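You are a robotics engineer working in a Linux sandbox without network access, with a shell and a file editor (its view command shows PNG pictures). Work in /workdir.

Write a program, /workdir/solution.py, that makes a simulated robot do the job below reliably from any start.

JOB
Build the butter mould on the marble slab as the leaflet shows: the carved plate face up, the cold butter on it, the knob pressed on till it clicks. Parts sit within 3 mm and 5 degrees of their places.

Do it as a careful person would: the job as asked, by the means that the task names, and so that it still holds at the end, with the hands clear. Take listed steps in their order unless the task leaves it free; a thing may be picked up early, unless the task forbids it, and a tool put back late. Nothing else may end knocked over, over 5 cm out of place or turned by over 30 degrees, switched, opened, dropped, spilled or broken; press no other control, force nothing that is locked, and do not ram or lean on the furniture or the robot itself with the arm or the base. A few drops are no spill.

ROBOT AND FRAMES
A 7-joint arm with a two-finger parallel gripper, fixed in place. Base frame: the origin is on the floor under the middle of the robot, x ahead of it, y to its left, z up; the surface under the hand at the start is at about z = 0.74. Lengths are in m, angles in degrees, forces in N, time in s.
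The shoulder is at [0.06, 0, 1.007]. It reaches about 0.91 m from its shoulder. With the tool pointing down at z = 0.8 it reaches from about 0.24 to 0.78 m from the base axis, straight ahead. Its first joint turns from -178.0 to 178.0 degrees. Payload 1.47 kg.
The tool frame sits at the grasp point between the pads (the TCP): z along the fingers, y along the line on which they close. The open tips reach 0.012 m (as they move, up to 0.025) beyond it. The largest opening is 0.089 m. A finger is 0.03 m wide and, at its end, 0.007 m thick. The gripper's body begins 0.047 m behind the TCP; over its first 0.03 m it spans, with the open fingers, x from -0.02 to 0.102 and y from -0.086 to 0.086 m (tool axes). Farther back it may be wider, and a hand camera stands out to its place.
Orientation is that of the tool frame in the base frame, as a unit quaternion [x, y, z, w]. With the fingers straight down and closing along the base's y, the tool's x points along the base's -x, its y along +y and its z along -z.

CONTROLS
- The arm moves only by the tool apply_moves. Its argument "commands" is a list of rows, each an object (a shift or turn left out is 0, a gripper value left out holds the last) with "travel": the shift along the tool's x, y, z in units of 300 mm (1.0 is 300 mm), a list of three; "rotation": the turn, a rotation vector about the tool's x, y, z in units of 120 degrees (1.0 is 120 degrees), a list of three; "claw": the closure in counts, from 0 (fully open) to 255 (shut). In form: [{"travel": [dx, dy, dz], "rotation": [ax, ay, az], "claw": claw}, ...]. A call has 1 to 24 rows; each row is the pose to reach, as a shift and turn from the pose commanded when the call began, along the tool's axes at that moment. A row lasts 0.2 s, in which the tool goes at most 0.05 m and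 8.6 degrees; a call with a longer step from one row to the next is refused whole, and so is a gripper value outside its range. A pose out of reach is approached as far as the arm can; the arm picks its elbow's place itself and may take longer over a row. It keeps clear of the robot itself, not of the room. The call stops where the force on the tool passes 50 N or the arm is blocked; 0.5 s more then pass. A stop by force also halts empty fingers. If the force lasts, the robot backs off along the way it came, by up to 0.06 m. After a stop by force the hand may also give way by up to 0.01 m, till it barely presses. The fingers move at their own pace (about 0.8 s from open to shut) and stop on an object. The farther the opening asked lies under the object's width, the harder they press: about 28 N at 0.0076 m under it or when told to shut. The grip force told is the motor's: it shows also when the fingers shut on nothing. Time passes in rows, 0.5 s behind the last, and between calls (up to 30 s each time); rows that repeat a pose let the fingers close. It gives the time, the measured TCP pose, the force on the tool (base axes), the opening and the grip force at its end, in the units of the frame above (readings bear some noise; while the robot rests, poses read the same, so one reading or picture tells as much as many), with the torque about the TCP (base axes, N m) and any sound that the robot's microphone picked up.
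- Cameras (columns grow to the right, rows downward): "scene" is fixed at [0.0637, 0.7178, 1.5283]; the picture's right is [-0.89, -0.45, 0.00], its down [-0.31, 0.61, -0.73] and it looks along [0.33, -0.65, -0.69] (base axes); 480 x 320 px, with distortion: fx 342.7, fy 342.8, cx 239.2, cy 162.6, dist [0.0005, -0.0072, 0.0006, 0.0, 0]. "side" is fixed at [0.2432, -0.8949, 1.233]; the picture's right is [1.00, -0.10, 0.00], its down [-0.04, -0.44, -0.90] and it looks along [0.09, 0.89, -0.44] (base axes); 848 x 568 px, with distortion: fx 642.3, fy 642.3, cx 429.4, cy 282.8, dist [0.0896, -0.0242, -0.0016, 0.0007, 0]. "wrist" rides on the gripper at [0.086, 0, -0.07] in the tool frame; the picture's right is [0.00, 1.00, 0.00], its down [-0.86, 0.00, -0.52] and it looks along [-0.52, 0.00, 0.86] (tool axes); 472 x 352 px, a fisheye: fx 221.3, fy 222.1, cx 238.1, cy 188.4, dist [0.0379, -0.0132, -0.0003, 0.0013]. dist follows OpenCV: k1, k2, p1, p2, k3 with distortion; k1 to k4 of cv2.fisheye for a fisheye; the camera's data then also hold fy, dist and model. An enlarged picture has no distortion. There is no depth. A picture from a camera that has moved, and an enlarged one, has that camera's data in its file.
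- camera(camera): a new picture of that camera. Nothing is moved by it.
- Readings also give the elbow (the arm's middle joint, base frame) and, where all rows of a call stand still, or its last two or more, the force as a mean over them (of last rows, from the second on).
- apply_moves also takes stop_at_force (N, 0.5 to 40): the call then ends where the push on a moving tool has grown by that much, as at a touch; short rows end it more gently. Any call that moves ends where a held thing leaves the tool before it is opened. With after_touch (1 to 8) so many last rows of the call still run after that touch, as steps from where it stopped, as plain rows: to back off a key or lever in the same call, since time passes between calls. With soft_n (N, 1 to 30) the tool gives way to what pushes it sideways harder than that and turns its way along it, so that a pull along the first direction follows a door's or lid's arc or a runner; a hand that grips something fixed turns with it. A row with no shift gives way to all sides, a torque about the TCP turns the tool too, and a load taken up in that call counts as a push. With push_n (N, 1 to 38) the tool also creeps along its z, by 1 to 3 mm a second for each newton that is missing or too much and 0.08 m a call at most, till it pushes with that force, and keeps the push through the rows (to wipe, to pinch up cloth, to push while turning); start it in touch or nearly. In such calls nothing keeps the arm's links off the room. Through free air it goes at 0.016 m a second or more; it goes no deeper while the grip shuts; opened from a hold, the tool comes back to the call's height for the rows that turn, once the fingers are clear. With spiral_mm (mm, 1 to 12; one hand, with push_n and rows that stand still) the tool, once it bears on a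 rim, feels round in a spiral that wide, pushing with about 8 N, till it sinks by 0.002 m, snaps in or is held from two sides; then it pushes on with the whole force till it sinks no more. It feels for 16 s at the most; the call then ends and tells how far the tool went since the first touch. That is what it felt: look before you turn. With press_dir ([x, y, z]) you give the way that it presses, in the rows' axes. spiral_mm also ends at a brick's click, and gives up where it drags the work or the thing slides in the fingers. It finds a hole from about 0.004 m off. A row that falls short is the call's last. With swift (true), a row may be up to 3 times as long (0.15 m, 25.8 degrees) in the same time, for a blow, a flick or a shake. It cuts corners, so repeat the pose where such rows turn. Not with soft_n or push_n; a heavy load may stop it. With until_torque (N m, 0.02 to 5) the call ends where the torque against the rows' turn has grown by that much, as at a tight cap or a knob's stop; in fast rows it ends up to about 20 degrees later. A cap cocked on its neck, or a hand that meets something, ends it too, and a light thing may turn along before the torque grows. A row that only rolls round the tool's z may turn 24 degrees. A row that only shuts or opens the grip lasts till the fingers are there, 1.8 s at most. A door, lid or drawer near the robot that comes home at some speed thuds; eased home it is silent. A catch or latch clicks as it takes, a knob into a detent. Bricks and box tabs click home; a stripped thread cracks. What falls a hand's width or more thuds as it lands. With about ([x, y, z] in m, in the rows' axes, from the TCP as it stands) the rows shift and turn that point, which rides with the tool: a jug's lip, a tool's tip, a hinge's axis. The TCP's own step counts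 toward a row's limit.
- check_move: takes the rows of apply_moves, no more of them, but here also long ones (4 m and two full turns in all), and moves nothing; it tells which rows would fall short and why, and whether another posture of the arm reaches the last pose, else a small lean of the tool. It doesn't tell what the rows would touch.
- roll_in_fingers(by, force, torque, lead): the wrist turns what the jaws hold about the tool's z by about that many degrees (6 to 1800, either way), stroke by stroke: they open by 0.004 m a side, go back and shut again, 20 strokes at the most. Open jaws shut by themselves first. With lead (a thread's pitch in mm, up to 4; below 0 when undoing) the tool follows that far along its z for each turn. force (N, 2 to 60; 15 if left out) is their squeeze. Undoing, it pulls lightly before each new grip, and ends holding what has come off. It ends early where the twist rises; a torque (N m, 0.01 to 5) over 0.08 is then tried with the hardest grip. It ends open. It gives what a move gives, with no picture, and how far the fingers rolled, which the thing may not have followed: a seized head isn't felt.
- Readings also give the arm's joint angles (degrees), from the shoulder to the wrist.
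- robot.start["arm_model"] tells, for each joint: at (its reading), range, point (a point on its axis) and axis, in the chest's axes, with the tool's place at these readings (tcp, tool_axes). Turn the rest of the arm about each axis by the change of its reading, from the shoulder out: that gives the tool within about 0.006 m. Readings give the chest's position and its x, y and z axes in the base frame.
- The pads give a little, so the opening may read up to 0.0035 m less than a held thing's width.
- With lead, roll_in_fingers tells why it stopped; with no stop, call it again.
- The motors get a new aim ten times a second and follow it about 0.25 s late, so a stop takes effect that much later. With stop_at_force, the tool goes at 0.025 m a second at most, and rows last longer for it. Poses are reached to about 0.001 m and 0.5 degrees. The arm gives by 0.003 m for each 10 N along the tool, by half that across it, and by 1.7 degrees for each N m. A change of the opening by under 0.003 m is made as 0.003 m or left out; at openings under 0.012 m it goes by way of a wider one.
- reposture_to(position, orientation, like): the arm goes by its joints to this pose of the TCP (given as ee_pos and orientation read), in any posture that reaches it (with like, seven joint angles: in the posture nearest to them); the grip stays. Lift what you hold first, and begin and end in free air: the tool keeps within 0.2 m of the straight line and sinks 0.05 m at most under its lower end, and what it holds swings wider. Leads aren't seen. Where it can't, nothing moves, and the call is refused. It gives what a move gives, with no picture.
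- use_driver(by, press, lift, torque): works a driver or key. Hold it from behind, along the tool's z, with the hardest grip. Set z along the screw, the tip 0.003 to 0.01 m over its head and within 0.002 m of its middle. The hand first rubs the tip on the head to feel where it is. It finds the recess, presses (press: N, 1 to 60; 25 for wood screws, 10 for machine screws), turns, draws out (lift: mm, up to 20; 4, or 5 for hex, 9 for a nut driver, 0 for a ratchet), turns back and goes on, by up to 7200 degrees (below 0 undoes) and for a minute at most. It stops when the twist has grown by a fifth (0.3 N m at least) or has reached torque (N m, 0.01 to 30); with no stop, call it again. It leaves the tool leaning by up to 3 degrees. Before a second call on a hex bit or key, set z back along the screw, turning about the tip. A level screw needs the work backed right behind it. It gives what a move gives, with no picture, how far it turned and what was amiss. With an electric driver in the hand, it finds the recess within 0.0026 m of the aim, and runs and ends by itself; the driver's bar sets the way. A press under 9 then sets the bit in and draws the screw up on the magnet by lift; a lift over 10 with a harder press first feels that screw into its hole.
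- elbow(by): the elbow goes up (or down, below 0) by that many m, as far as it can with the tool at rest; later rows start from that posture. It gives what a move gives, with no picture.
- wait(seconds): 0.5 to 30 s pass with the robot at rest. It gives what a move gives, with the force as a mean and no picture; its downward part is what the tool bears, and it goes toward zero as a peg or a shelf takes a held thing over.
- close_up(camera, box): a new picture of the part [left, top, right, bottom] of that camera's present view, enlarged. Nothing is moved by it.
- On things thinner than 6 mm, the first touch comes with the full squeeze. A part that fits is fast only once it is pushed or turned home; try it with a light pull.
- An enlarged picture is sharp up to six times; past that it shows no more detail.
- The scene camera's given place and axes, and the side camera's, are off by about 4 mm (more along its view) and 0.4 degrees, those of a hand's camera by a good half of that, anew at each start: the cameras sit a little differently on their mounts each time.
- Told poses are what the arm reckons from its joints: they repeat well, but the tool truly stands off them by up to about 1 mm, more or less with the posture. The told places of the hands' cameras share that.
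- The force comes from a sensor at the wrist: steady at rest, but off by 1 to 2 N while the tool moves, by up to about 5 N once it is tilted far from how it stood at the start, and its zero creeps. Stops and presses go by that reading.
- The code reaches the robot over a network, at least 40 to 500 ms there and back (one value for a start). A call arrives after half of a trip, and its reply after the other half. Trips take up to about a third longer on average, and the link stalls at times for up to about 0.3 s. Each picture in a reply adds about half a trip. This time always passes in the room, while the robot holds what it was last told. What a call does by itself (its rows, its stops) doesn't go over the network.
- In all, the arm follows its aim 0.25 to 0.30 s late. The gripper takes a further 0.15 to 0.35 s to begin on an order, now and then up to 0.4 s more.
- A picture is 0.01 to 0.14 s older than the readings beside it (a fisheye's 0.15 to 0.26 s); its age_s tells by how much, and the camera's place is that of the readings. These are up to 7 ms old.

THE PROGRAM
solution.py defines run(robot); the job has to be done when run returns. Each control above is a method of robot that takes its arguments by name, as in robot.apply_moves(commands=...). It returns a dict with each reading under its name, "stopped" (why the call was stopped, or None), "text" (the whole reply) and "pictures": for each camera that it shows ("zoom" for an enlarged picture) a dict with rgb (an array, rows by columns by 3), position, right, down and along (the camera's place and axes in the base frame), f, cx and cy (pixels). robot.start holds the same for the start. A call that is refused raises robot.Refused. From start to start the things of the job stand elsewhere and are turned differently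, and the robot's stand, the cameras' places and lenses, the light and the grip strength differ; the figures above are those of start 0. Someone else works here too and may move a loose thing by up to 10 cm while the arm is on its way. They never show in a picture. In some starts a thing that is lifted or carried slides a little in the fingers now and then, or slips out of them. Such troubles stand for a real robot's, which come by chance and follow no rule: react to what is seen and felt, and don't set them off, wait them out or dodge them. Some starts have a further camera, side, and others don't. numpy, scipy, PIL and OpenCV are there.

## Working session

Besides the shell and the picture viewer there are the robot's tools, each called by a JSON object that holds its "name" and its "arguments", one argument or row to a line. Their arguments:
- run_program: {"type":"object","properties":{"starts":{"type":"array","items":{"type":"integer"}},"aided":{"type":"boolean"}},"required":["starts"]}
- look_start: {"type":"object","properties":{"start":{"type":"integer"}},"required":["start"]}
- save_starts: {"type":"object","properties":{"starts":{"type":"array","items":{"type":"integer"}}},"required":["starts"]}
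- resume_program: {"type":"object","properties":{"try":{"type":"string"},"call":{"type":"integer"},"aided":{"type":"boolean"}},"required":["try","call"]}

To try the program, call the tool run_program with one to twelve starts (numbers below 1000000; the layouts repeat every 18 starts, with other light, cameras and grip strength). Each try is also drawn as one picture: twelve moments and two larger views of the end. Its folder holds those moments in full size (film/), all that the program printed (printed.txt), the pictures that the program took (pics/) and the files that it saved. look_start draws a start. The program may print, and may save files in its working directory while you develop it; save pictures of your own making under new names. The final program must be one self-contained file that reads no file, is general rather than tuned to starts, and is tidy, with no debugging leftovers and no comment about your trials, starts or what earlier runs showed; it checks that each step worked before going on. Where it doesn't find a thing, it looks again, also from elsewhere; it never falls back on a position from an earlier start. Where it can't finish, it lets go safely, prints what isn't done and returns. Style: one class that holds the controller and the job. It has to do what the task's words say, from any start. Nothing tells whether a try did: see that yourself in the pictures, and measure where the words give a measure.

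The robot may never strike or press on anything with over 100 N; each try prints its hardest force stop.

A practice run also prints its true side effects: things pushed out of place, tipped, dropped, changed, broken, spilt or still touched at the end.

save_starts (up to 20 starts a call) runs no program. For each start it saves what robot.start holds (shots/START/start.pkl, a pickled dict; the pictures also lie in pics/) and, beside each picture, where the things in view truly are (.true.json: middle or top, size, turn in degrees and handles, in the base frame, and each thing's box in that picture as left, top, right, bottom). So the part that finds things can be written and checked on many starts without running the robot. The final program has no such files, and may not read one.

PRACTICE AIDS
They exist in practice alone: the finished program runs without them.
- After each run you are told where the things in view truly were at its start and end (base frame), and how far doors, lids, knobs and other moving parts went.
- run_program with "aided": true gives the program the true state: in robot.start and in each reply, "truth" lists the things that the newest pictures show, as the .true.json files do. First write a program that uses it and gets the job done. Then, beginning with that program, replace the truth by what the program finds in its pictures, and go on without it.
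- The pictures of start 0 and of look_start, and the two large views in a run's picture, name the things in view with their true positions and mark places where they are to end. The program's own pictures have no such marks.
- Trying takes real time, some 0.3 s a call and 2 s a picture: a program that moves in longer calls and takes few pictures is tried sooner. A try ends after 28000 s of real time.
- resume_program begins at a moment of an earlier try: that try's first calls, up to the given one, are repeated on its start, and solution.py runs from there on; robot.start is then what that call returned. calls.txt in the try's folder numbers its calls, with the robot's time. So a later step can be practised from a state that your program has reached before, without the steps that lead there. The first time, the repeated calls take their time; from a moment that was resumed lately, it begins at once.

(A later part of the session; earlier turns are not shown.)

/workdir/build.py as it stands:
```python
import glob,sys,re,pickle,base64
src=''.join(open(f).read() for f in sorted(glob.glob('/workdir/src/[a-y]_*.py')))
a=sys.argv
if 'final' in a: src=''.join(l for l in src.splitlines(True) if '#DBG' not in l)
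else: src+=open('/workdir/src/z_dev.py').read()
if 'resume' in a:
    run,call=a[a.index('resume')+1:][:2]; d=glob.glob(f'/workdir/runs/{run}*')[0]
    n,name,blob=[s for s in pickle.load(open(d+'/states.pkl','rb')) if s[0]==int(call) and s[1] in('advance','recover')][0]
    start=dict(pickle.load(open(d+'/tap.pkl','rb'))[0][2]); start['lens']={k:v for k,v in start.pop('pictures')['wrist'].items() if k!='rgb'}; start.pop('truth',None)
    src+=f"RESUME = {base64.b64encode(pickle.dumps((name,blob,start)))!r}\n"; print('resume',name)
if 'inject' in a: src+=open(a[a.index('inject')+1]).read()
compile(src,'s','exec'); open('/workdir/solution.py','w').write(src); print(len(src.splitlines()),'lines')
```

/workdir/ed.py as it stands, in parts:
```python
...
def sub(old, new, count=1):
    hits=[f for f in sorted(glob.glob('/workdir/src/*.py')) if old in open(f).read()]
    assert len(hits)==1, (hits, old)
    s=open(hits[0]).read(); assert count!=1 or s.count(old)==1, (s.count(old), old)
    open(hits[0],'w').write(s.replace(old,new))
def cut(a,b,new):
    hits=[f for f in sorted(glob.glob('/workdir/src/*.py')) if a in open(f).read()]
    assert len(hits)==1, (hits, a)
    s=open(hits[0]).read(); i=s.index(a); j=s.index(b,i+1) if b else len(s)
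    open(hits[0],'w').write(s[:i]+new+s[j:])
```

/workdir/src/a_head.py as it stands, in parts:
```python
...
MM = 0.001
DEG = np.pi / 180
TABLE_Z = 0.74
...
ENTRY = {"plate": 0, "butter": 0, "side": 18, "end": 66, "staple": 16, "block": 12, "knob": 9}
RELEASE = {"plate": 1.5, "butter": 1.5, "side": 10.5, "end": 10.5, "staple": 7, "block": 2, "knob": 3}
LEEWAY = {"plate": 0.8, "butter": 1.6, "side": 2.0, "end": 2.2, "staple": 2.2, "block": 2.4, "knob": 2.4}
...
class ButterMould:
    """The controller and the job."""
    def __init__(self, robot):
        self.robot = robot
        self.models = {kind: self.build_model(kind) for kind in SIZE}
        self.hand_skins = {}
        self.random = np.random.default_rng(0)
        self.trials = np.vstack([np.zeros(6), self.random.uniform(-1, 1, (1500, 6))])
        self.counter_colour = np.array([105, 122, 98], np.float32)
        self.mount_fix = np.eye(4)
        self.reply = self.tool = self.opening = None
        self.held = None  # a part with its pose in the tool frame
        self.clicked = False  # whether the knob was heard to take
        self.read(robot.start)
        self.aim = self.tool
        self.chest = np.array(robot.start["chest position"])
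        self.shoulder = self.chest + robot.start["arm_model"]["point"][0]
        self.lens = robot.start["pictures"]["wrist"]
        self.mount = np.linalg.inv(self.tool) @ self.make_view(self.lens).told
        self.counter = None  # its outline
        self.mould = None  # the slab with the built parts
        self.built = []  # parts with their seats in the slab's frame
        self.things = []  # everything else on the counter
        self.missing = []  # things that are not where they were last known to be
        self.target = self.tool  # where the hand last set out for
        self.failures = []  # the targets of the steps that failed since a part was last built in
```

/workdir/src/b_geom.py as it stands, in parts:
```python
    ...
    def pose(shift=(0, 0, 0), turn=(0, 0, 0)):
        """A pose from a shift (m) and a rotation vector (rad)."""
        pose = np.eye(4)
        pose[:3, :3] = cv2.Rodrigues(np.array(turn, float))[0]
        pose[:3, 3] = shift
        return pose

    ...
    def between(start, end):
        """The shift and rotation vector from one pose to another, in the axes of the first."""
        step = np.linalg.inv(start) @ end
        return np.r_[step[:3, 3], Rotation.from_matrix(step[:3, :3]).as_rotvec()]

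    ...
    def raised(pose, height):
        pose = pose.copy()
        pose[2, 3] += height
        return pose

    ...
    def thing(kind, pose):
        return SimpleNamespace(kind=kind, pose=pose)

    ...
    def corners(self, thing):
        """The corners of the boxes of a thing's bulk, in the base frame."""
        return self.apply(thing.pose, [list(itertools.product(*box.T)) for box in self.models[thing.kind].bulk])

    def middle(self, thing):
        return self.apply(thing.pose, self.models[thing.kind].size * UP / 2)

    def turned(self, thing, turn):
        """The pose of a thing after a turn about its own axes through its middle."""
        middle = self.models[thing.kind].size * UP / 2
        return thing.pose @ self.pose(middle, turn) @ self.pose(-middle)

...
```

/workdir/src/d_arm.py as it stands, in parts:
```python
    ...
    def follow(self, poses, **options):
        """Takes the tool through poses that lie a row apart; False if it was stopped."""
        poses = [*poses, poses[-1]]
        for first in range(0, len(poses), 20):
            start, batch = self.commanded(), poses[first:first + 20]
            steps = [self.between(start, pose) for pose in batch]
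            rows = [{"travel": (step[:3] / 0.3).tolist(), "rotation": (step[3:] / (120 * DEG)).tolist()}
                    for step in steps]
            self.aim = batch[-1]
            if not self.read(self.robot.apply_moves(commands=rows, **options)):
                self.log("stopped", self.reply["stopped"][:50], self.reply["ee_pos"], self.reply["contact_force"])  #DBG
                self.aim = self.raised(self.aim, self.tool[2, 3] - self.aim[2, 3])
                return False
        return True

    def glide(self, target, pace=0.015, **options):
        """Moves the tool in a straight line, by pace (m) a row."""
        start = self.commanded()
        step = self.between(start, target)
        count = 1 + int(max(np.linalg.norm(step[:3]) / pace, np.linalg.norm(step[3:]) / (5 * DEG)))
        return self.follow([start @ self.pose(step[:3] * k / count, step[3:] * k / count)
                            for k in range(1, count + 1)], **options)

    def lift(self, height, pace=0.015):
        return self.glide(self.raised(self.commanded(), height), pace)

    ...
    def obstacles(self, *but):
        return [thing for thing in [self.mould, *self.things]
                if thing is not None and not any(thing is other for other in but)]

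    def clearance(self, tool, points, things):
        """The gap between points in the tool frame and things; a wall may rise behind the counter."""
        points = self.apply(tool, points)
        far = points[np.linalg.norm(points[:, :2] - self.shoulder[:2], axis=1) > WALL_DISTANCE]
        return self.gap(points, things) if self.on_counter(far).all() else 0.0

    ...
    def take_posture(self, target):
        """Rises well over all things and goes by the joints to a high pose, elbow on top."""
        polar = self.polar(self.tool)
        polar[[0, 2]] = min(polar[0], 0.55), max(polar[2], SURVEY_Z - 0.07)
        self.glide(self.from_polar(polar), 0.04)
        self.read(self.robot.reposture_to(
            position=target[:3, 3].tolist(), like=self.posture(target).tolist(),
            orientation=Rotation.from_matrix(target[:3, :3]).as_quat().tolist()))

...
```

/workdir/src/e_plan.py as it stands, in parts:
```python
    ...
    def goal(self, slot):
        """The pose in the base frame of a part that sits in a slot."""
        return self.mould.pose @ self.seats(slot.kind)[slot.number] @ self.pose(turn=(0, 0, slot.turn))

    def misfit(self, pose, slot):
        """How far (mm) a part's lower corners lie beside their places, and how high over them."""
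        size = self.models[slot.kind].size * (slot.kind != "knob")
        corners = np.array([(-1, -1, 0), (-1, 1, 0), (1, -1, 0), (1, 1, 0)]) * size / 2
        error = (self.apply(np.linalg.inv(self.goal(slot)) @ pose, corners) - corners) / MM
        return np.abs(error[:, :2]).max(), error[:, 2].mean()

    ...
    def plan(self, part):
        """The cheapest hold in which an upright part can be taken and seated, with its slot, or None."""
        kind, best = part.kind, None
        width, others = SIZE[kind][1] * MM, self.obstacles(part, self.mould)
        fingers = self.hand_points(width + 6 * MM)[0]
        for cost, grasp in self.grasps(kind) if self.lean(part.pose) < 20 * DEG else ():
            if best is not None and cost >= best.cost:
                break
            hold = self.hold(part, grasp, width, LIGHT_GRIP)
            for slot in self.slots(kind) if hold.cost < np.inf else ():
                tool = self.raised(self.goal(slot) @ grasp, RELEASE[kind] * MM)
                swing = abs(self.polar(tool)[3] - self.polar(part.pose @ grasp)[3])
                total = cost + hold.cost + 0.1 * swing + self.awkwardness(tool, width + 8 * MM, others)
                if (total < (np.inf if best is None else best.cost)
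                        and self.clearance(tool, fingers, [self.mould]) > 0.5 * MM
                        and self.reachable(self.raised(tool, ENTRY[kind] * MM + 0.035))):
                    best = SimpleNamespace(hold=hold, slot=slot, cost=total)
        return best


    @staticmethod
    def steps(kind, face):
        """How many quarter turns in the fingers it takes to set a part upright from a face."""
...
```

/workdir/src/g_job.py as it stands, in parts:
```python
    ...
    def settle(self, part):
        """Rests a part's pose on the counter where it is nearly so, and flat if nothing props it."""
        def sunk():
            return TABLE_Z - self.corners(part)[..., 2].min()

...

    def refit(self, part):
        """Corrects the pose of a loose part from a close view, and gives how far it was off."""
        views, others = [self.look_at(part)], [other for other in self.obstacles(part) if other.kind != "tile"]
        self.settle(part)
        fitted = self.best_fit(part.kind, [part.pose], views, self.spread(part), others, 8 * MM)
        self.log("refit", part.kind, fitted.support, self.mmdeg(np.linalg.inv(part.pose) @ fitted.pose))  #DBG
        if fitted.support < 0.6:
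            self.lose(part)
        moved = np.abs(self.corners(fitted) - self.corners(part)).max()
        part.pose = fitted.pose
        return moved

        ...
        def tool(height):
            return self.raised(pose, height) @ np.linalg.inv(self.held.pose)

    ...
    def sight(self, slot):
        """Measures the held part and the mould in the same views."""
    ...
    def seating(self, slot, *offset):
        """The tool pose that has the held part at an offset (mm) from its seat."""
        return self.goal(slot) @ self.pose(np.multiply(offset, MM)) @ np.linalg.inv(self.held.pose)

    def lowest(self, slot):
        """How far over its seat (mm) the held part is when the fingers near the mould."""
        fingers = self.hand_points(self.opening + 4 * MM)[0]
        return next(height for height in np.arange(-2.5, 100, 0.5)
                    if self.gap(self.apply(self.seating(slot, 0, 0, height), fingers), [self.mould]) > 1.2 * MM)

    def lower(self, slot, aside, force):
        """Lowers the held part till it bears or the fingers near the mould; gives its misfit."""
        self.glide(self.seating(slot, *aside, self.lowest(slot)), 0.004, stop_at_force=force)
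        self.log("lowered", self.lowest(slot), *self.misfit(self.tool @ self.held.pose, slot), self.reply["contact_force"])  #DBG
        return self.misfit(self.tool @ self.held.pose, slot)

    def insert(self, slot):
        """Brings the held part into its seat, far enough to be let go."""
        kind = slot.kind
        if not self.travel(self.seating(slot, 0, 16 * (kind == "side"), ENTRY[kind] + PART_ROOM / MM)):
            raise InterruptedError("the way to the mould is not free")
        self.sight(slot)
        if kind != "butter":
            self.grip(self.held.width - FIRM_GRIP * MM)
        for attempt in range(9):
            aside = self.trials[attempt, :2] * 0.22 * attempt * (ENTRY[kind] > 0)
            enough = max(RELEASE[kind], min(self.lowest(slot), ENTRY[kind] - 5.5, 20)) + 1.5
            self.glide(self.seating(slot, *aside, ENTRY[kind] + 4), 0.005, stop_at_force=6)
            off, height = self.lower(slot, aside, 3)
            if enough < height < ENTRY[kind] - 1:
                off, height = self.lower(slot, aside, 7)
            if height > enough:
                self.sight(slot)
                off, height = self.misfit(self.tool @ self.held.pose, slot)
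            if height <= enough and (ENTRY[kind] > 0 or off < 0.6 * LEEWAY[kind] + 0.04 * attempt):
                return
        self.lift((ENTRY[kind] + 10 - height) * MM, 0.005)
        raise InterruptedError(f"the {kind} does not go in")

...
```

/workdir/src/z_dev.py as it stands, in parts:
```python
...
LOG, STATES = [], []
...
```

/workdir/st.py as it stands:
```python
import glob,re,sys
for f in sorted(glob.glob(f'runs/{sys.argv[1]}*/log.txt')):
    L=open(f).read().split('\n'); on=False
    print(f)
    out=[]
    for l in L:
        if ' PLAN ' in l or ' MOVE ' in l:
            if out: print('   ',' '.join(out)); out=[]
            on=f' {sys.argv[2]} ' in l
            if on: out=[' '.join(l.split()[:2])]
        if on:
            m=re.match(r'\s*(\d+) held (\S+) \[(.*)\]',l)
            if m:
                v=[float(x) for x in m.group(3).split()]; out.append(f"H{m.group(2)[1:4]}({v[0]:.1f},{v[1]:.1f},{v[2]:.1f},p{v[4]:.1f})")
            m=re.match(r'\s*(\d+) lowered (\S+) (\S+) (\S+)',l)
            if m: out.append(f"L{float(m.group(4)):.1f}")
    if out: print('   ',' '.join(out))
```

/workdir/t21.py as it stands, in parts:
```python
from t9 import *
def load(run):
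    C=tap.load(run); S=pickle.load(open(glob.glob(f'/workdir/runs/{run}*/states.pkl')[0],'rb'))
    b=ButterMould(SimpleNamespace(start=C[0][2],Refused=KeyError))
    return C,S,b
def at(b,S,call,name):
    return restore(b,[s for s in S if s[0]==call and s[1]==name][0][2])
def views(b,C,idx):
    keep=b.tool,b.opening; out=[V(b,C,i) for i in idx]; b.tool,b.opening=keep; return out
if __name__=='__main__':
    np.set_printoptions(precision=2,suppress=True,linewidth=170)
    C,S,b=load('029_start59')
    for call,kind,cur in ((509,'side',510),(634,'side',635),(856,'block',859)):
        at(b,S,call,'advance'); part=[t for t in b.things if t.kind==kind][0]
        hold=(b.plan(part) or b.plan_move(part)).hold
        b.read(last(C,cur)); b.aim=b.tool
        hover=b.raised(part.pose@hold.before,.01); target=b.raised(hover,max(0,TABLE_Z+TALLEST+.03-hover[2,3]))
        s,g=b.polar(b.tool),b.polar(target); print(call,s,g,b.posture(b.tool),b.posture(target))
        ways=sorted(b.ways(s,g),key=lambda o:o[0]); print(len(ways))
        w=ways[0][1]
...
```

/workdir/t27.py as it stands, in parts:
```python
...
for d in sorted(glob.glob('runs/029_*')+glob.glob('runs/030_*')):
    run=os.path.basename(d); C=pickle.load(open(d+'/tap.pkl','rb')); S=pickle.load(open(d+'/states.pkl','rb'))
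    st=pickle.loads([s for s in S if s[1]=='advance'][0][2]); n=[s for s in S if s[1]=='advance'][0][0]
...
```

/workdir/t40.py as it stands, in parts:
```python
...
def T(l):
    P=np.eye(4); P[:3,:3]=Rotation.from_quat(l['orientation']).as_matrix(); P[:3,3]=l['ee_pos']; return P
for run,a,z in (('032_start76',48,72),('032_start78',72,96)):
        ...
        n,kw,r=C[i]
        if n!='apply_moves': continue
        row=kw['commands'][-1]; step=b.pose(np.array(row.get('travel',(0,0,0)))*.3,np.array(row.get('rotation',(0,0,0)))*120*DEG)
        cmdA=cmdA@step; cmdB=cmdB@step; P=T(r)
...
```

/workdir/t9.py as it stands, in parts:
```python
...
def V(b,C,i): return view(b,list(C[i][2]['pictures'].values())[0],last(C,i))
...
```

```bash
cd /workdir && cat > t41.py <<'EOF'
from t21 import *
np.set_printoptions(precision=2,suppress=True,linewidth=190)
def T(l):
    P=np.eye(4); P[:3,:3]=Rotation.from_quat(l['orientation']).as_matrix(); P[:3,3]=l['ee_pos']; return P
X=[];Y=[];Z=[]
for d in sorted(glob.glob('runs/03[02]_*')):
    C=pickle.load(open(d+'/tap.pkl','rb'))
    if not X: b=ButterMould.__new__(ButterMould)
    M=[(kw,r) for n,kw,r in C if 'ee_pos' in r and n in('apply_moves','elbow','reposture_to')]
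    def step(kw):
        row=kw['commands'][-1]; return b.pose(np.array(row.get('travel',(0,0,0)))*.3,np.array(row.get('rotation',(0,0,0)))*120*DEG)
    for i in range(1,len(M)-3):
        if not all('commands' in M[j][0] for j in (i-1,i,i+1,i+2,i+3)): continue
        if M[i][1]['stopped'] and not M[i-1][1]['stopped']:
            aim=T(M[i-1][1])@step(M[i][0]); P=T(M[i][1]); x=b.between(P,aim)
            cmd=P
            for j in (i+1,i+2,i+3):
                if M[j][1]['stopped']: break
                cmd=cmd@step(M[j][0])
                if np.linalg.norm(step(M[j][0])[:3,3])>.003:
                    y=b.between(cmd,T(M[j][1]))
                    if np.linalg.norm(step(M[j][0])[:3,3])<.06 and np.abs(x[:2]).max()<.003 and abs(P[2,2])>.995: X.append(x);Y.append(y)
                    break
X=np.array(X)/np.repeat([MM,DEG],3);Y=np.array(Y)/np.repeat([MM,DEG],3); print(len(X))
for k in (0,1,3,4,5): print(k,np.polyfit(X[:,k],Y[:,k],1),X[:,k].std(),Y[:,k].std())
print(Y[:,2].mean(),Y[:,2].std())
EOF
python3 t41.py
```

```text
234
0 [ 0.23 -0.03] 0.43582814039571643 0.3391992909141697
1 [ 0.24 -0.02] 0.43167121650871837 0.3512521033397429
3 [0.03 0.  ] 0.1079359177312341 0.12023686683405166
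4 [0.13 0.02] 0.11791384450106668 0.11597323700014374
5 [0.06 0.01] 0.11903588980505868 0.1116642386352266
-0.020712483635233606 0.33381126737038436
```

```bash
cd /workdir && cat > t42.py <<'EOF'
from t21 import *
np.set_printoptions(precision=2,suppress=True,linewidth=190)
C,S,b=load('032_start77'); b.tied=1
at(b,S,183,'advance')
for t in b.things:
    if t.kind in('staple','tile','butter','rest'): print(t.kind,b.mmdeg(t.pose),t.pose[2,:3])
for i in (0,188,189):
  for t in C[i][2].get('truth',[]):
    if NAME.get(t['name']) in('staple','tile','rest'): print(i,{k:t[k] for k in t if k not in('box',)})
st=[t for t in b.things if t.kind=='staple']
for part in st:
    skin=b.skin(b.models['staple'].bulk,5*MM)
    print(b.clearance(part.pose,skin,b.obstacles(part)), TABLE_Z-b.corners(part)[...,2].min())
EOF
python3 t42.py; cat t27.py
```

```text
rest [ 560.59 -409.48  740.27   -0.03   -0.02   89.95] [-0. -0.  1.]
staple [ 677.08 -299.5   740.68   -3.63   -1.39    9.12] [ 0.02 -0.06  1.  ]
tile [ 452.23 -441.61  739.39    0.06   -0.1    99.32] [ 0. -0.  1.]
staple [ 473.63 -488.34  745.07    4.56   -6.12   94.44] [ 0.12 -0.02  0.99]
0 {'name': 'brass staple', 'centre': [0.473, -0.49, 0.756], 'size': [0.014, 0.088, 0.025], 'yaw': -175.0, 'tilt': 5, 'foot_top_z': [0.739, 0.772]}
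0 {'name': 'brass staple', 'centre': [0.676, -0.298, 0.752], 'size': [0.014, 0.088, 0.025], 'yaw': 99.0, 'tilt': 0, 'foot_top_z': [0.74, 0.765]}
188 {'name': 'brass staple', 'centre': [0.473, -0.49, 0.756], 'size': [0.014, 0.088, 0.025], 'yaw': -175.0, 'tilt': 5, 'foot_top_z': [0.739, 0.772]}
188 {'name': 'brass staple', 'centre': [0.676, -0.298, 0.752], 'size': [0.014, 0.088, 0.025], 'yaw': 99.0, 'tilt': 0, 'foot_top_z': [0.74, 0.765]}
188 {'name': 'butter tile', 'centre': [0.452, -0.441, 0.743], 'size': [0.13, 0.08, 0.006], 'yaw': -81.0, 'tilt': 0, 'foot_top_z': [0.74, 0.746]}
188 {'name': 'staple rest', 'centre': [0.56, -0.41, 0.751], 'size': [0.1, 0.048, 0.022], 'yaw': -90.0, 'tilt': 0, 'foot_top_z': [0.74, 0.762]}
189 {'name': 'brass staple', 'centre': [0.473, -0.49, 0.756], 'size': [0.014, 0.088, 0.025], 'yaw': -175.0, 'tilt': 5, 'foot_top_z': [0.739, 0.772]}
189 {'name': 'brass staple', 'centre': [0.676, -0.298, 0.752], 'size': [0.014, 0.088, 0.025], 'yaw': 99.0, 'tilt': 0, 'foot_top_z': [0.74, 0.765]}
189 {'name': 'butter tile', 'centre': [0.452, -0.441, 0.743], 'size': [0.13, 0.08, 0.006], 'yaw': -81.0, 'tilt': 0, 'foot_top_z': [0.74, 0.746]}
189 {'name': 'staple rest', 'centre': [0.56, -0.41, 0.751], 'size': [0.1, 0.048, 0.022], 'yaw': -90.0, 'tilt': 0, 'foot_top_z': [0.74, 0.762]}
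0.050657912384764095 0.0002475654547132722
0.0033544327357939493 -0.0005859907546127419
from t21 import *
import os
np.set_printoptions(precision=1,suppress=True,linewidth=170)
for d in sorted(glob.glob('runs/029_*')+glob.glob('runs/030_*')):
    run=os.path.basename(d); C=pickle.load(open(d+'/tap.pkl','rb')); S=pickle.load(open(d+'/states.pkl','rb'))
    st=pickle.loads([s for s in S if s[1]=='advance'][0][2]); n=[s for s in S if s[1]=='advance'][0][0]
    T={}
    for c in C[:n]:
        for t in c[2].get('truth',[]): T[(t['name'],round(t['centre'][0],2),round(t['centre'][1],2))]=t
    line=run
    for th in st['things']:
        if th.kind in('staple','butter'):
            mid=ButterMould.apply(th.pose,(0,0,SIZE[th.kind][2]/2000))
            t=min([t for t in T.values() if NAME[t['name']]==th.kind],key=lambda t:np.linalg.norm(t['centre']-mid))
            line+=f" | {th.kind[:3]} {(mid-t['centre'])*1000} p{np.degrees(np.arcsin(th.pose[2,0])):+.1f} r{np.degrees(np.arcsin(th.pose[2,1])):+.1f} ({t['tilt']})"
    print(line)
```

```bash
cd /workdir && python3 st.py 032_start75 staple; python3 st.py 032_start79 staple; ls runs | tr '\n' ' '; cat ed.py; grep -n "refit staple" runs/032_start7[579]/log.txt runs/030_start61/log.txt runs/029_start5[79]/log.txt
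```

```text
runs/032_start75/log.txt
    188 PLAN H.83(0.1,0.5,-0.2,p-0.2) H.89(-0.2,-0.2,-0.2,p0.7) L5.4
    213 PLAN H.85(-0.0,-0.5,-0.7,p0.1) H.90(0.1,0.1,0.3,p-0.3) L6.0
runs/032_start79/log.txt
    186 PLAN
    212 PLAN H.77(-0.0,-1.1,-0.3,p0.1) H.90(0.0,1.0,1.1,p-0.1) L6.9
    234 MOVE H.80(0.6,-0.1,0.4,p-0.1) H.85(-0.1,0.1,0.1,p0.0)
    255 MOVE H.80(0.1,0.5,-0.2,p0.1) H.88(0.1,-0.2,0.5,p-0.2)
    274 PLAN H.84(0.1,0.5,0.1,p-0.1) H.87(-0.0,0.1,0.0,p0.2) L7.6
002_start0 003_start0 004_start18 005_start0 006_start19 007_start36 007_start37 007_start38 007_start39 007_start40 007_start41 008_start42 008_start43 008_start44 008_start45 008_start46 008_start47 008_start48 008_start49 008_start50 008_start51 008_start52 008_start53 009_start2 010_start2 011_start2 012_start2 013_start2 013_start54 013_start55 013_start56 013_start57 013_start58 013_start59 013_start60 014_start2 014_start54 014_start55 014_start58 014_start59 015_start56 015_start57 015_start60 016_start57 016_start58 016_start59 016_start60 017_start54 017_start55 017_start59 017_start60 018_start2 018_start54 018_start55 018_start58 018_start59 018_start60 019_start56 019_start57 020_start56 021_start56 022_start56 023_start56 024_start56 025_start56 026_start56 027_start56 028_start56 029_start54 029_start55 029_start57 029_start58 029_start59 029_start60 030_start59 030_start61 030_start62 030_start63 030_start64 030_start65 030_start66 030_start67 030_start68 030_start69 030_start70 030_start71 031_start64 032_start72 032_start73 032_start74 032_start75 032_start76 032_start77 032_start78 032_start79 032_start80 032_start81 032_start82 032_start83 import glob
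def sub(old, new, count=1):
    hits=[f for f in sorted(glob.glob('/workdir/src/*.py')) if old in open(f).read()]
    assert len(hits)==1, (hits, old)
    s=open(hits[0]).read(); assert count!=1 or s.count(old)==1, (s.count(old), old)
    open(hits[0],'w').write(s.replace(old,new))
def cut(a,b,new):
    hits=[f for f in sorted(glob.glob('/workdir/src/*.py')) if a in open(f).read()]
    assert len(hits)==1, (hits, a)
    s=open(hits[0]).read(); i=s.index(a); j=s.index(b,i+1) if b else len(s)
    open(hits[0],'w').write(s[:i]+new+s[j:])
runs/032_start75/log.txt:135: 194 refit staple 0.928 [-0.11 -0.11 -0.12 0.00 -0.02 0.35]
runs/032_start75/log.txt:136: 196 refit staple 0.921 [0.05 -0.22 -0.09 -0.00 0.01 -0.03]
runs/032_start75/log.txt:150: 219 refit staple 0.919 [-0.53 0.89 -0.09 -0.65 -0.40 -0.35]
runs/032_start75/log.txt:151: 221 refit staple 0.918 [-0.16 -0.88 -0.12 -1.53 -0.41 -0.02]
runs/032_start77/log.txt:131: 189 refit staple 0.866 [5.03 0.35 0.13 0.00 -0.01 0.23]
runs/032_start77/log.txt:132: 191 refit staple 0.84 [0.81 0.36 0.11 -0.00 -0.01 0.24]
runs/032_start77/log.txt:187: 255 refit staple 0.931 [-7.21 0.23 -0.13 0.00 0.01 0.06]
runs/032_start77/log.txt:200: 278 refit staple 0.926 [0.08 -0.12 -0.06 0.00 -0.01 0.00]
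runs/032_start77/log.txt:201: 280 refit staple 0.929 [-0.09 0.10 -0.08 -0.00 -0.01 0.03]
runs/032_start77/log.txt:218: 317 refit staple 0.921 [0.60 0.03 -0.06 -0.01 0.00 0.07]
runs/032_start77/log.txt:219: 319 refit staple 0.922 [-0.15 -0.03 -0.14 -0.00 -0.01 -0.04]
runs/032_start77/log.txt:229: 340 refit staple 0.93 [0.26 0.02 0.26 -0.01 -0.06 0.01]
runs/032_start77/log.txt:230: 342 refit staple 0.925 [-0.42 0.03 -0.09 -0.01 0.04 0.00]
runs/032_start77/log.txt:236: 357 refit staple 0.928 [-0.02 -0.05 -0.45 -0.16 -0.00 -0.08]
runs/032_start77/log.txt:238: 362 refit staple 0.935 [0.17 -0.31 -0.17 0.21 -0.01 -0.01]
runs/032_start77/log.txt:239: 364 refit staple 0.938 [0.06 0.09 -0.09 0.06 -0.02 -0.03]
runs/032_start77/log.txt:245: 379 refit staple 0.921 [-0.25 -0.50 -0.09 -0.00 0.01 0.04]
runs/032_start77/log.txt:250: 385 refit staple 0.924 [-0.83 0.36 -0.07 0.00 -0.01 0.19]
runs/032_start77/log.txt:251: 387 refit staple 0.927 [0.69 -0.24 -0.19 0.00 0.02 -0.05]
runs/032_start77/log.txt:270: 425 refit staple 0.929 [0.40 -0.03 -0.18 -0.00 -0.06 -0.00]
runs/032_start77/log.txt:271: 427 refit staple 0.928 [0.20 -0.08 -0.21 -0.00 0.07 -0.01]
runs/032_start77/log.txt:277: 441 refit staple 0.92 [0.10 0.20 0.00 1.10 -0.05 0.00]
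runs/032_start77/log.txt:279: 444 refit staple 0.923 [0.14 -0.21 0.54 -1.39 -0.03 -0.06]
runs/032_start77/log.txt:280: 446 refit staple 0.938 [0.09 0.42 -0.32 -0.04 -0.01 -0.06]
runs/032_start77/log.txt:286: 461 refit staple 0.915 [-0.90 -0.49 -0.09 -0.00 0.01 -0.34]
runs/032_start77/log.txt:288: 465 refit staple 0.929 [-0.08 -0.11 -0.11 0.00 0.01 0.17]
runs/032_start77/log.txt:289: 467 refit staple 0.916 [-0.29 0.19 -0.20 0.00 0.00 -0.01]
runs/032_start79/log.txt:131: 191 refit staple 0.937 [0.16 -0.26 -0.11 -0.00 0.03 -0.03]
runs/032_start79/log.txt:132: 193 refit staple 0.0376 [0.92 -12.36 0.00 -0.00 -0.00 -0.88]
runs/032_start79/log.txt:142: 215 refit staple 0.923 [-1.95 1.34 -0.02 3.05 2.42 -0.31]
runs/032_start79/log.txt:143: 217 refit staple 0.935 [1.37 0.25 -0.00 0.91 -0.96 0.07]
runs/032_start79/log.txt:154: 238 refit staple 0.93 [-0.38 -0.05 0.00 -0.00 0.65 -0.00]
runs/032_start79/log.txt:155: 240 refit staple 0.926 [0.11 -0.02 -0.08 0.00 -0.02 -0.00]
runs/032_start79/log.txt:161: 255 refit staple 0.914 [-0.08 0.32 -0.76 0.32 -0.03 0.01]
runs/032_start79/log.txt:163: 258 refit staple 0.929 [0.01 -0.42 -0.68 -0.16 -0.01 -0.10]
runs/032_start79/log.txt:164: 260 refit staple 0.927 [-0.01 0.09 -0.42 0.48 -0.01 -0.12]
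runs/032_start79/log.txt:169: 274 refit staple 0.937 [-0.40 0.06 -0.08 -0.00 0.03 0.01]
runs/032_start79/log.txt:174: 279 refit staple 0.931 [-0.13 -0.24 -0.08 -0.00 -0.02 0.20]
runs/032_start79/log.txt:175: 281 refit staple 0.933 [0.01 0.09 0.03 -0.00 0.02 -0.02]
runs/030_start61/log.txt:173: 235 refit staple 0.927 [-0.94 0.35 -0.10 -1.04 1.20 -0.16]
runs/030_start61/log.txt:174: 237 refit staple 0.866 [-0.67 -0.72 -0.09 -0.96 0.26 0.24]
runs/030_start61/log.txt:191: 263 refit staple 0.91 [-2.62 1.30 -0.07 0.10 2.90 -0.42]
runs/030_start61/log.txt:192: 265 refit staple 0.882 [3.43 -0.58 0.01 0.01 1.64 -0.04]
runs/030_start61/log.txt:193: 267 refit staple 0.921 [-0.46 0.17 0.09 0.81 -3.53 0.16]
runs/029_start57/log.txt:172: 216 refit staple 0.927 [-0.87 -0.99 -2.25 -0.38 0.29 0.05]
runs/029_start57/log.txt:173: 218 refit staple 0.933 [-1.61 -0.37 -1.60 -0.25 1.84 -0.19]
runs/029_start57/log.txt:174: 220 refit staple 0.891 [-4.00 0.41 -3.33 -0.48 1.04 0.30]
runs/029_start57/log.txt:256: 303 refit staple 0.937 [0.19 -1.11 -1.59 -0.12 0.14 0.22]
runs/029_start57/log.txt:276: 327 refit staple 0.931 [1.94 0.39 -0.45 -0.06 -0.51 0.05]
runs/029_start57/log.txt:277: 329 refit staple 0.934 [0.52 -0.10 -0.08 0.10 -0.15 0.01]
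runs/029_start57/log.txt:306: 362 refit staple 0.913 [0.61 1.12 -3.09 -1.20 0.38 -0.39]
runs/029_start57/log.txt:307: 364 refit staple 0.921 [-0.06 -0.50 -0.19 -0.90 -0.90 0.01]
runs/029_start59/log.txt:586: 808 refit staple 0.936 [-0.46 -0.02 -1.94 0.45 0.24 0.10]
runs/029_start59/log.txt:587: 810 refit staple 0.939 [0.22 0.06 0.06 0.63 0.10 0.07]
runs/029_start59/log.txt:603: 834 refit staple 0.928 [-0.59 0.10 -0.97 0.60 0.93 0.10]
runs/029_start59/log.txt:604: 836 refit staple 0.928 [-0.20 0.37 0.13 0.71 0.15 -0.04]
```

```bash
cd /workdir && grep -v "review\|member" runs/032_start77/log.txt | sed -n '/245 INTERR/,$p' | cut -c1-170 | head -90; echo; grep -v "review\|member" runs/032_start79/log.txt | sed -n '/186 PLAN/,/300 /p' | cut -c1-170 | head -50
```

```text
 245 INTERRUPTED the staple does not go in
 247 held 0.836 [2.12 -0.39 -4.11 -0.02 -5.79 0.32]
 250 held 0.831 [-0.02 0.26 0.47 -0.00 0.01 0.01]
 252 put down [0.18 -0.37 -3.94 0.03 -0.04 0.31] [0.2, -0.3, -1.1]
 255 refit staple 0.931 [-7.21 0.23 -0.13 0.00 0.01 0.06]
 274 PLAN staple 0.035 [-0.00 -0.00 37.12 0.00 180.00 0.00] 0.032 0 0
 278 refit staple 0.926 [0.08 -0.12 -0.06 0.00 -0.01 0.00]
 280 refit staple 0.929 [-0.09 0.10 -0.08 -0.00 -0.01 0.03]
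 284 grip 14 12.4
 285 held 0.853 [0.08 -0.40 -0.43 0.00 -0.19 0.06]
 287 INTERRUPTED the staple slipped out of the fingers
 305 locate staple 0.25/-42 0.41/6 0.61/68 0.88/175 0.69/101 0.57/58 0.68/92 0.68/96 0.63/71 0.67/89 0.64/88
 313 located staple 0.919 449 [458.73 210.58 747.15] [-0.00 -1.00 0.00]
 313 PLAN staple 0.98 [0.00 0.00 37.12 180.00 0.00 0.00] 0.032 1 0
 317 refit staple 0.921 [0.60 0.03 -0.06 -0.01 0.00 0.07]
 319 refit staple 0.922 [-0.15 -0.03 -0.14 -0.00 -0.01 -0.04]
 323 grip 14 11.4
 324 held 0.843 [-0.13 0.50 -0.12 -0.00 0.32 0.02]
 329 held 0.9 [0.03 -0.37 -0.88 0.01 -0.09 0.01]
 329 mould 0.771 [-0.43 0.19 -0.89 0.04 -0.01 -0.60]
 332 lowered 5.5 0.481 5.27 [-0.4, -0.1, -1.2]
 336 mould 0.805 [0.19 0.25 0.25 0.01 0.00 0.28]
 336 inspect staple 0.936 [-0.43 -0.03 0.59 -0.01 0.44 -0.52]
 336 BUILT staple 0.496 0.586 False
 336 MOVE staple 42.7 [-2.01 -25.99 20.50 29.58 110.40 110.40] 0.027 [-1.00 0.00 0.00] [457.60 279.90]
 340 refit staple 0.93 [0.26 0.02 0.26 -0.01 -0.06 0.01]
 342 refit staple 0.925 [-0.42 0.03 -0.09 -0.01 0.04 0.00]
 346 grip 8.7 21.6
 347 held 0.884 [0.10 0.34 -0.27 -0.04 -0.19 0.04]
 352 held 0.916 [0.59 -0.09 0.03 0.08 0.07 -0.31]
 354 stopped stopped in row 7: the force on the tool changed by [0.4371, 0.3068, 0.7865] [1.5, -0.4, -0.1]
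 354 put down [-0.21 -0.40 -0.37 -0.25 -0.11 0.28] [1.5, -0.4, -0.1]
 357 refit staple 0.928 [-0.02 -0.05 -0.45 -0.16 -0.00 -0.08]
 357 MOVE staple 7.94 [-7.93 0.00 32.58 155.88 0.00 90.00] 0.032 [0.00 0.00 1.00] [445.10 279.90]
 362 refit staple 0.935 [0.17 -0.31 -0.17 0.21 -0.01 -0.01]
 364 refit staple 0.938 [0.06 0.09 -0.09 0.06 -0.02 -0.03]
 368 grip 14 28.3
 369 held 0.768 [0.55 0.47 0.18 -0.01 -0.08 0.08]
 374 held 0.87 [-0.44 -0.40 -0.11 0.01 0.05 -0.05]
 376 stopped stopped in row 8: the force on the tool changed by [0.4522, 0.276, 0.7723] [-3.0, -0.5, -0.8]
 376 put down [0.40 -0.22 -0.33 -0.25 -0.10 0.18] [-3.0, -0.5, -0.8]
 379 refit staple 0.921 [-0.25 -0.50 -0.09 -0.00 0.01 0.04]
 379 PLAN staple 0.0942 [-0.00 -0.00 37.12 0.00 180.00 0.00] 0.032 0 0
 385 refit staple 0.924 [-0.83 0.36 -0.07 0.00 -0.01 0.19]
 387 refit staple 0.927 [0.69 -0.24 -0.19 0.00 0.02 -0.05]
 391 grip 14 12.2
 392 held 0.863 [0.06 -0.49 -0.73 0.00 -0.28 0.08]
 394 INTERRUPTED the staple slipped out of the fingers
 410 elbow [37.4, 16.9, -47.2, 101.5, 13.5, 67.3, 31.0] None
 413 elbow [47.4, -6.2, -50.8, 121.1, -5.6, 62.8, 133.9] None
 414 locate staple 0.18/-60 0.47/22 0.71/93 0.89/162 0.88/157 0.64/70 0.69/85 0.64/69 0.70/95 0.62/67 0.71/105
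 422 located staple 0.912 437 [474.15 212.54 747.09] [0.00 -1.00 0.01]
 422 MOVE staple 43.2 [-10.35 23.35 20.50 84.92 35.18 35.18] 0.027 [-1.00 0.00 0.00] [438.85 234.07]
 425 refit staple 0.929 [0.40 -0.03 -0.18 -0.00 -0.06 -0.00]
 427 refit staple 0.928 [0.20 -0.08 -0.21 -0.00 0.07 -0.01]
 431 grip 9.2 25.8
 432 held 0.82 [0.63 0.14 0.01 0.01 -0.05 0.04]
 436 held 0.883 [-0.36 -0.18 -0.16 -0.02 0.09 -0.05]
 438 stopped stopped in row 7: the force on the tool changed by [0.4289, 0.2639, 0.7936] [1.3, 0.4, -1.1]
 438 put down [0.43 -0.11 0.25 -0.06 -0.07 -0.09] [1.3, 0.4, -1.1]
 441 refit staple 0.92 [0.10 0.20 0.00 1.10 -0.05 0.00]
 441 MOVE staple 7.37 [-7.93 0.00 32.58 155.88 0.00 90.00] 0.032 [0.00 0.00 1.00] [445.10 279.90]
 444 refit staple 0.923 [0.14 -0.21 0.54 -1.39 -0.03 -0.06]
 446 refit staple 0.938 [0.09 0.42 -0.32 -0.04 -0.01 -0.06]
 450 grip 14 28
 451 held 0.752 [0.86 0.34 -0.01 -0.01 -0.01 0.07]
 456 held 0.841 [-0.77 -0.53 -0.19 0.01 0.08 -0.09]
 458 stopped stopped in row 7: the force on the tool changed by [0.452, 0.276, 0.7731] [-3.0, -0.8, -0.6]
 458 put down [-0.15 -0.30 -0.05 -0.04 0.06 -0.14] [-3.0, -0.8, -0.6]
 461 refit staple 0.915 [-0.90 -0.49 -0.09 -0.00 0.01 -0.34]
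 461 PLAN staple 1.09 [-3.50 -0.00 38.96 0.00 172.00 0.00] 0.032 0 0
 465 refit staple 0.929 [-0.08 -0.11 -0.11 0.00 0.01 0.17]
 467 refit staple 0.916 [-0.29 0.19 -0.20 0.00 0.00 -0.01]
 471 grip 14 13.8
 472 held 0.826 [-0.06 -0.21 -0.61 0.01 -0.01 -0.01]
 476 elbow [32.1, 14.6, -44.6, 114.3, 12.6, 63.9, 2.2] None
 478 held 0.891 [0.17 0.09 0.37 -0.01 -0.32 0.06]
 478 mould 0.776 [0.33 1.09 -1.02 -0.09 -0.01 -0.14]
 481 lowered 5.5 0.994 5.6 [-0.3, -0.7, -1.6]
 485 mould 0.814 [-0.06 0.03 0.34 -0.04 -0.05 0.12]
 485 inspect staple 0.93 [0.63 0.03 1.20 -0.02 -0.54 0.22]
 485 BUILT staple 0.656 1.2 False
 485 PLAN block 3.19 [-9.77 0.00 40.79 175.73 0.00 38.96] 0.068 0 0
 487 elbow [-20.1, 32.6, -9.7, 70.8, 5.2, 76.9, 77.9] None
 492 refit block 0.944 [0.22 -1.27 0.01 -0.01 -0.01 0.02]
 494 refit block 0.937 [0.18 0.33 -0.08 -0.00 0.02 0.02]
 498 grip 50.1 13.4
 499 held 0.911 [0.45 0.22 -0.02 0.03 0.03 -0.08]
 503 elbow [-58.2, 8.0, 49.9, 126.7, 26.1, 45.4, -96.2] None
 505 held 0.876 [-0.50 -0.08 -0.60 0.04 0.38 -0.07]

 186 PLAN staple 0.119 [-0.00 -0.00 37.12 0.00 180.00 0.00] 0.032 1 0
 191 refit staple 0.937 [0.16 -0.26 -0.11 -0.00 0.03 -0.03]
 193 refit staple 0.0376 [0.92 -12.36 0.00 -0.00 -0.00 -0.88]
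 193 INTERRUPTED the staple is not where it was
 201 elbow [-7.6, -28.3, -23.6, 143.3, -12.0, 63.6, -26.2] None
 204 locate staple 0.01/-127 0.56/57 0.30/-32 0.86/173 0.56/58 0.87/174 0.65/85 0.62/68 0.67/88 0.66/91 0.67/94
 212 located staple 0.819 458 [329.97 -109.61 747.50] [0.01 1.00 0.01]
 212 PLAN staple 1.62 [-20.00 -0.00 37.12 0.00 180.00 0.00] 0.032 1 0
 215 refit staple 0.923 [-1.95 1.34 -0.02 3.05 2.42 -0.31]
 217 refit staple 0.935 [1.37 0.25 -0.00 0.91 -0.96 0.07]
 221 grip 14.1 11.2
 222 held 0.774 [-0.04 -1.08 -0.34 0.00 0.11 -0.11]
 227 held 0.904 [0.04 0.98 1.10 0.02 -0.06 0.21]
 227 mould 0.878 [-0.16 0.05 0.55 0.00 -0.03 0.10]
 230 lowered 7 0.64 6.93 [0.1, -0.2, -0.8]
 234 mould 0.859 [-0.14 -0.21 -0.05 0.00 -0.02 -0.08]
 234 inspect staple 0.928 [0.18 0.56 0.59 0.00 -0.05 0.19]
 234 BUILT staple 0.711 0.59 False
 234 MOVE staple 42.6 [-10.35 -23.35 20.50 -84.92 35.18 -35.18] 0.027 [-1.00 0.00 0.00] [368.85 -115.93]
 237 elbow [-7.2, 15.4, -36.3, 127.6, 26.4, 84.1, -168.2] None
 238 refit staple 0.93 [-0.38 -0.05 0.00 -0.00 0.65 -0.00]
 240 refit staple 0.926 [0.11 -0.02 -0.08 0.00 -0.02 -0.00]
 244 grip 8.9 21.4
 245 held 0.807 [0.56 -0.11 0.38 -0.01 -0.11 -0.02]
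 250 held 0.854 [-0.06 0.10 0.07 0.01 0.03 0.05]
 252 stopped stopped in row 7: the force on the tool changed by [0.3994, -0.1106, 0.7951] [0.7, 1.7, 0.7]
 252 put down [-0.42 -0.25 -0.21 -0.06 0.01 0.04] [0.7, 1.7, 0.7]
 255 refit staple 0.914 [-0.08 0.32 -0.76 0.32 -0.03 0.01]
 255 MOVE staple 10.8 [-13.13 0.00 28.08 155.88 0.00 90.00] 0.032 [0.00 0.00 1.00] [410.10 -105.10]
 258 refit staple 0.929 [0.01 -0.42 -0.68 -0.16 -0.01 -0.10]
 260 refit staple 0.927 [-0.01 0.09 -0.42 0.48 -0.01 -0.12]
 264 grip 14.1 27.9
 265 held 0.809 [0.05 0.52 -0.25 -0.01 0.08 0.11]
 269 held 0.887 [0.11 -0.24 0.47 0.00 -0.17 -0.05]
 271 put down [0.23 0.13 -0.76 -0.06 0.01 0.15] [2.2, 2.1, 0.1]
 274 refit staple 0.937 [-0.40 0.06 -0.08 -0.00 0.03 0.01]
 274 PLAN staple 0.0278 [0.00 0.00 37.12 180.00 0.00 0.00] 0.032 0 180
 279 refit staple 0.931 [-0.13 -0.24 -0.08 -0.00 -0.02 0.20]
 281 refit staple 0.933 [0.01 0.09 0.03 -0.00 0.02 -0.02]
 285 grip 14.1 11.7
 286 held 0.845 [0.06 0.48 0.08 -0.00 -0.15 0.03]
 290 held 0.878 [-0.04 0.07 0.02 0.01 0.23 0.00]
 290 mould 0.888 [1.10 0.43 -0.48 -0.02 0.07 -0.04]
 293 lowered 7.5 0.482 7.64 [0.3, 0.5, -0.4]
 297 mould 0.855 [-0.51 -0.29 -0.27 -0.01 0.05 0.14]
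 297 inspect staple 0.951 [0.33 -0.40 1.39 -0.01 -0.14 0.29]
 297 BUILT staple 0.623 1.39 False
 297 PLAN block 0.0986 [-0.00 -0.00 36.62 0.00 180.00 0.00] 0.068 0 0
 303 refit block 0.943 [-0.47 -0.03 0.11 0.00 -0.07 0.16]
 305 refit block 0.944 [-0.08 -0.19 -0.15 -0.01 -0.06 -0.02]
```

```bash
cd /workdir && cat > e9.py <<'EOF'
from ed import *
cut('''        def sunk():''','''    def refit(self, part):''','''        def rested(pose):
            return self.raised(pose, TABLE_Z - self.corners(self.thing(part.kind, pose))[..., 2].min())

        axis = np.abs(part.pose[2, :3]).argmax()
        if np.abs(rested(part.pose) - part.pose).max() < 4 * MM and abs(part.pose[2, axis]) > np.cos(12 * DEG):
            flat = rested(self.turned(part, np.cross(np.eye(3)[axis], part.pose[2, :3]) * np.sign(part.pose[2, axis])))
            skin = self.skin(self.models[part.kind].bulk, 5 * MM)
            free = all(self.clearance(pose, skin, self.obstacles(part)) > 2 * MM for pose in (part.pose, flat))
            part.pose = flat if free else rested(part.pose)

''')
sub('''                self.aim = self.raised(self.aim, self.tool[2, 3] - self.aim[2, 3])
''','''                self.aim = self.tool
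''')
EOF
python3 e9.py; cat > t43.py <<'EOF'
from t21 import *
np.set_printoptions(precision=2,suppress=True,linewidth=190)
for run,plan,idx in (('032_start77',183,(189,191)),('032_start75',213,(219,221)),('029_start57',None,(216,218,220)),('029_start59',None,(808,810)),('029_start59',None,(834,836)),('030_start61',None,(235,237)),('030_start61',None,(263,265,267))):
    C,S,b=load(run); b.tied=1
    plan=max(s[0] for s in S if s[1]=='advance' and s[0]<idx[0])
    at(b,S,plan,'advance')
    V(b,C,next(i for i in range(1,20) if C[i][0]=="camera"))
    v=V(b,C,idx[0])
    part=min([t for t in b.things if t.kind=='staple'],key=lambda t:np.linalg.norm((t.pose-b.tool)[:2,3]))
    tr=[t for t in C[idx[0]][2]['truth'] if 'brass' in t['name']]; tr=min(tr,key=lambda t:np.linalg.norm(t['centre']-part.pose[:3,3]))
    def rep(n): 
        e=part.pose[:3,:3].T@(b.middle(part)-tr['centre'])*1000
        print('  ',n,e,'pitch',np.degrees(np.arcsin(part.pose[2,0])).round(1),'roll',np.degrees(np.arcsin(part.pose[2,1])).round(1),'gap',round(1000*b.clearance(part.pose,b.skin(b.models['staple'].bulk,5*MM),b.obstacles(part)),1))
    print(run,tr['tilt'],tr['foot_top_z']); rep('survey')
    for i in idx:
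        v=V(b,C,i); b.look_at=lambda *a:v
        b.refit(part); rep(LOG[-1])
EOF
OMP_NUM_THREADS=1 python3 t43.py
```

```text
032_start77 5 [0.739, 0.772]
   survey [ 0.33 -0.52  1.44] pitch 6.7 roll -1.2 gap 3.4
      0 refit staple 0.933 [-1.90 0.13 -0.15 -0.10 2.77 0.20] [-1.07 -0.35  0.64] pitch 3.9 roll -1.4 gap 0.9
      0 refit staple 0.938 [0.83 -0.03 -0.01 -0.45 -1.12 0.00] [-0.61 -0.25 -0.8 ] pitch 5.0 roll -1.8 gap 0.1
032_start75 5 [0.739, 0.772]
   survey [ 0.95 -0.22  0.82] pitch -5.8 roll 4.7 gap 1.2
      0 refit staple 0.92 [-0.55 0.87 -0.09 -0.70 -0.38 -0.35] [0.34 0.77 0.5 ] pitch -5.4 roll 4.0 gap 0.8
      0 refit staple 0.918 [-0.15 -0.91 -0.12 -1.61 -0.44 -0.01] [0.13 0.19 0.08] pitch -5.0 roll 2.4 gap 0.2
029_start57 0 [0.74, 0.765]
   survey [-0.84  2.12  0.5 ] pitch 0.2 roll 1.2 gap 80.7
      0 refit staple 0.902 [1.24 -2.93 -0.10 0.00 -0.01 0.09] [ 0.39 -0.82  0.4 ] pitch 0.0 roll 0.0 gap 82.4
      0 refit staple 0.924 [-0.06 0.02 -0.14 0.00 -0.00 0.01] [ 0.34 -0.8   0.36] pitch 0.0 roll 0.0 gap 82.3
      0 refit staple 0.916 [0.21 -0.09 -0.12 -0.00 0.02 0.05] [ 0.55 -0.89  0.38] pitch -0.0 roll -0.0 gap 82.6
029_start59 5 [0.739, 0.772]
   survey [-0.39  1.45  1.15] pitch 5.3 roll -2.8 gap 1.6
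      0 refit staple 0.938 [-1.27 -1.59 -0.06 0.35 0.35 0.11] [-1.68 -0.16  0.13] pitch 4.9 roll -2.5 gap 0.4
      0 refit staple 0.939 [-0.03 0.00 -0.03 0.50 0.05 0.04] [-1.7  -0.26 -0.06] pitch 4.9 roll -2.0 gap 0.2
029_start59 0 [0.74, 0.765]
   survey [-1.08 -2.03  0.81] pitch 0.5 roll -2.8 gap 50.6
      0 refit staple 0.906 [0.49 1.31 0.10 0.02 0.03 0.05] [-0.59 -0.68  0.6 ] pitch -0.0 roll 0.0 gap 51.7
      0 refit staple 0.927 [1.52 -0.06 0.07 -0.00 0.03 0.01] [ 0.94 -0.74  0.57] pitch -0.0 roll -0.0 gap 51.7
030_start61 0 [0.74, 0.765]
   survey [-1.02 -0.25  0.08] pitch -0.4 roll 4.0 gap 28.9
      0 refit staple 0.896 [0.56 -0.21 -0.02 0.01 -0.00 -0.20] [-0.45 -0.47  0.48] pitch -0.0 roll 0.0 gap 29.5
      0 refit staple 0.911 [0.40 -0.15 -0.03 0.01 0.01 0.04] [-0.05 -0.62  0.47] pitch -0.0 roll 0.0 gap 29.6
030_start61 10 [0.738, 0.774]
   survey [ 0.12 -1.57  1.35] pitch 7.1 roll 2.5 gap -0.0
      0 refit staple 0.919 [-1.18 0.43 -0.02 0.30 2.62 -0.40] [-0.55 -1.21  1.25] pitch 4.5 roll 2.8 gap -0.5
      0 refit staple 0.921 [1.71 0.51 0.03 0.81 -1.41 0.07] [ 0.73 -0.96 -0.29] pitch 5.9 roll 3.7 gap -0.0
      0 refit staple 0.924 [-1.23 -0.11 -0.10 0.79 0.54 0.00] [-0.31 -1.18  0.4 ] pitch 5.4 roll 4.4 gap -0.4
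```

```bash
cd /workdir && cat > e10.py <<'EOF'
from ed import *
cut('''        for attempt in range(9):
            aside =''','''        self.lift((ENTRY[kind] + 10 - height)''','''        lag = np.zeros(2)  # how far beside its aim the arm sets the part down, in mm
        for attempt in range(9):
            aside = self.trials[attempt, :2] * 0.22 * attempt if ENTRY[kind] else -lag
            enough = max(RELEASE[kind], min(self.lowest(slot), ENTRY[kind] - 5.5, 20)) + 1.5
            self.glide(self.seating(slot, *aside, ENTRY[kind] + 4), 0.005, stop_at_force=6)
            off, height = self.lower(slot, aside, 3)
            if enough < height < ENTRY[kind] - 1:
                off, height = self.lower(slot, aside, 7)
            if height > enough:
                self.sight(slot)
                off, height = self.misfit(self.tool @ self.held.pose, slot)
            else:
                lag += 0.6 * self.between(self.goal(slot), self.tool @ self.held.pose)[:2] / MM
            if height <= enough and (ENTRY[kind] or off < 0.6 * LEEWAY[kind] + 0.04 * attempt):
                return
''')
sub('''        return best


    @staticmethod
    def steps''','''        return best

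    @staticmethod
    def steps''')
EOF
python3 e10.py; python3 build.py resume 032_start76 35
```

```text
resume advance
1898 lines
```

```bash
cd /workdir && python3 build.py
```

```text
1897 lines
```

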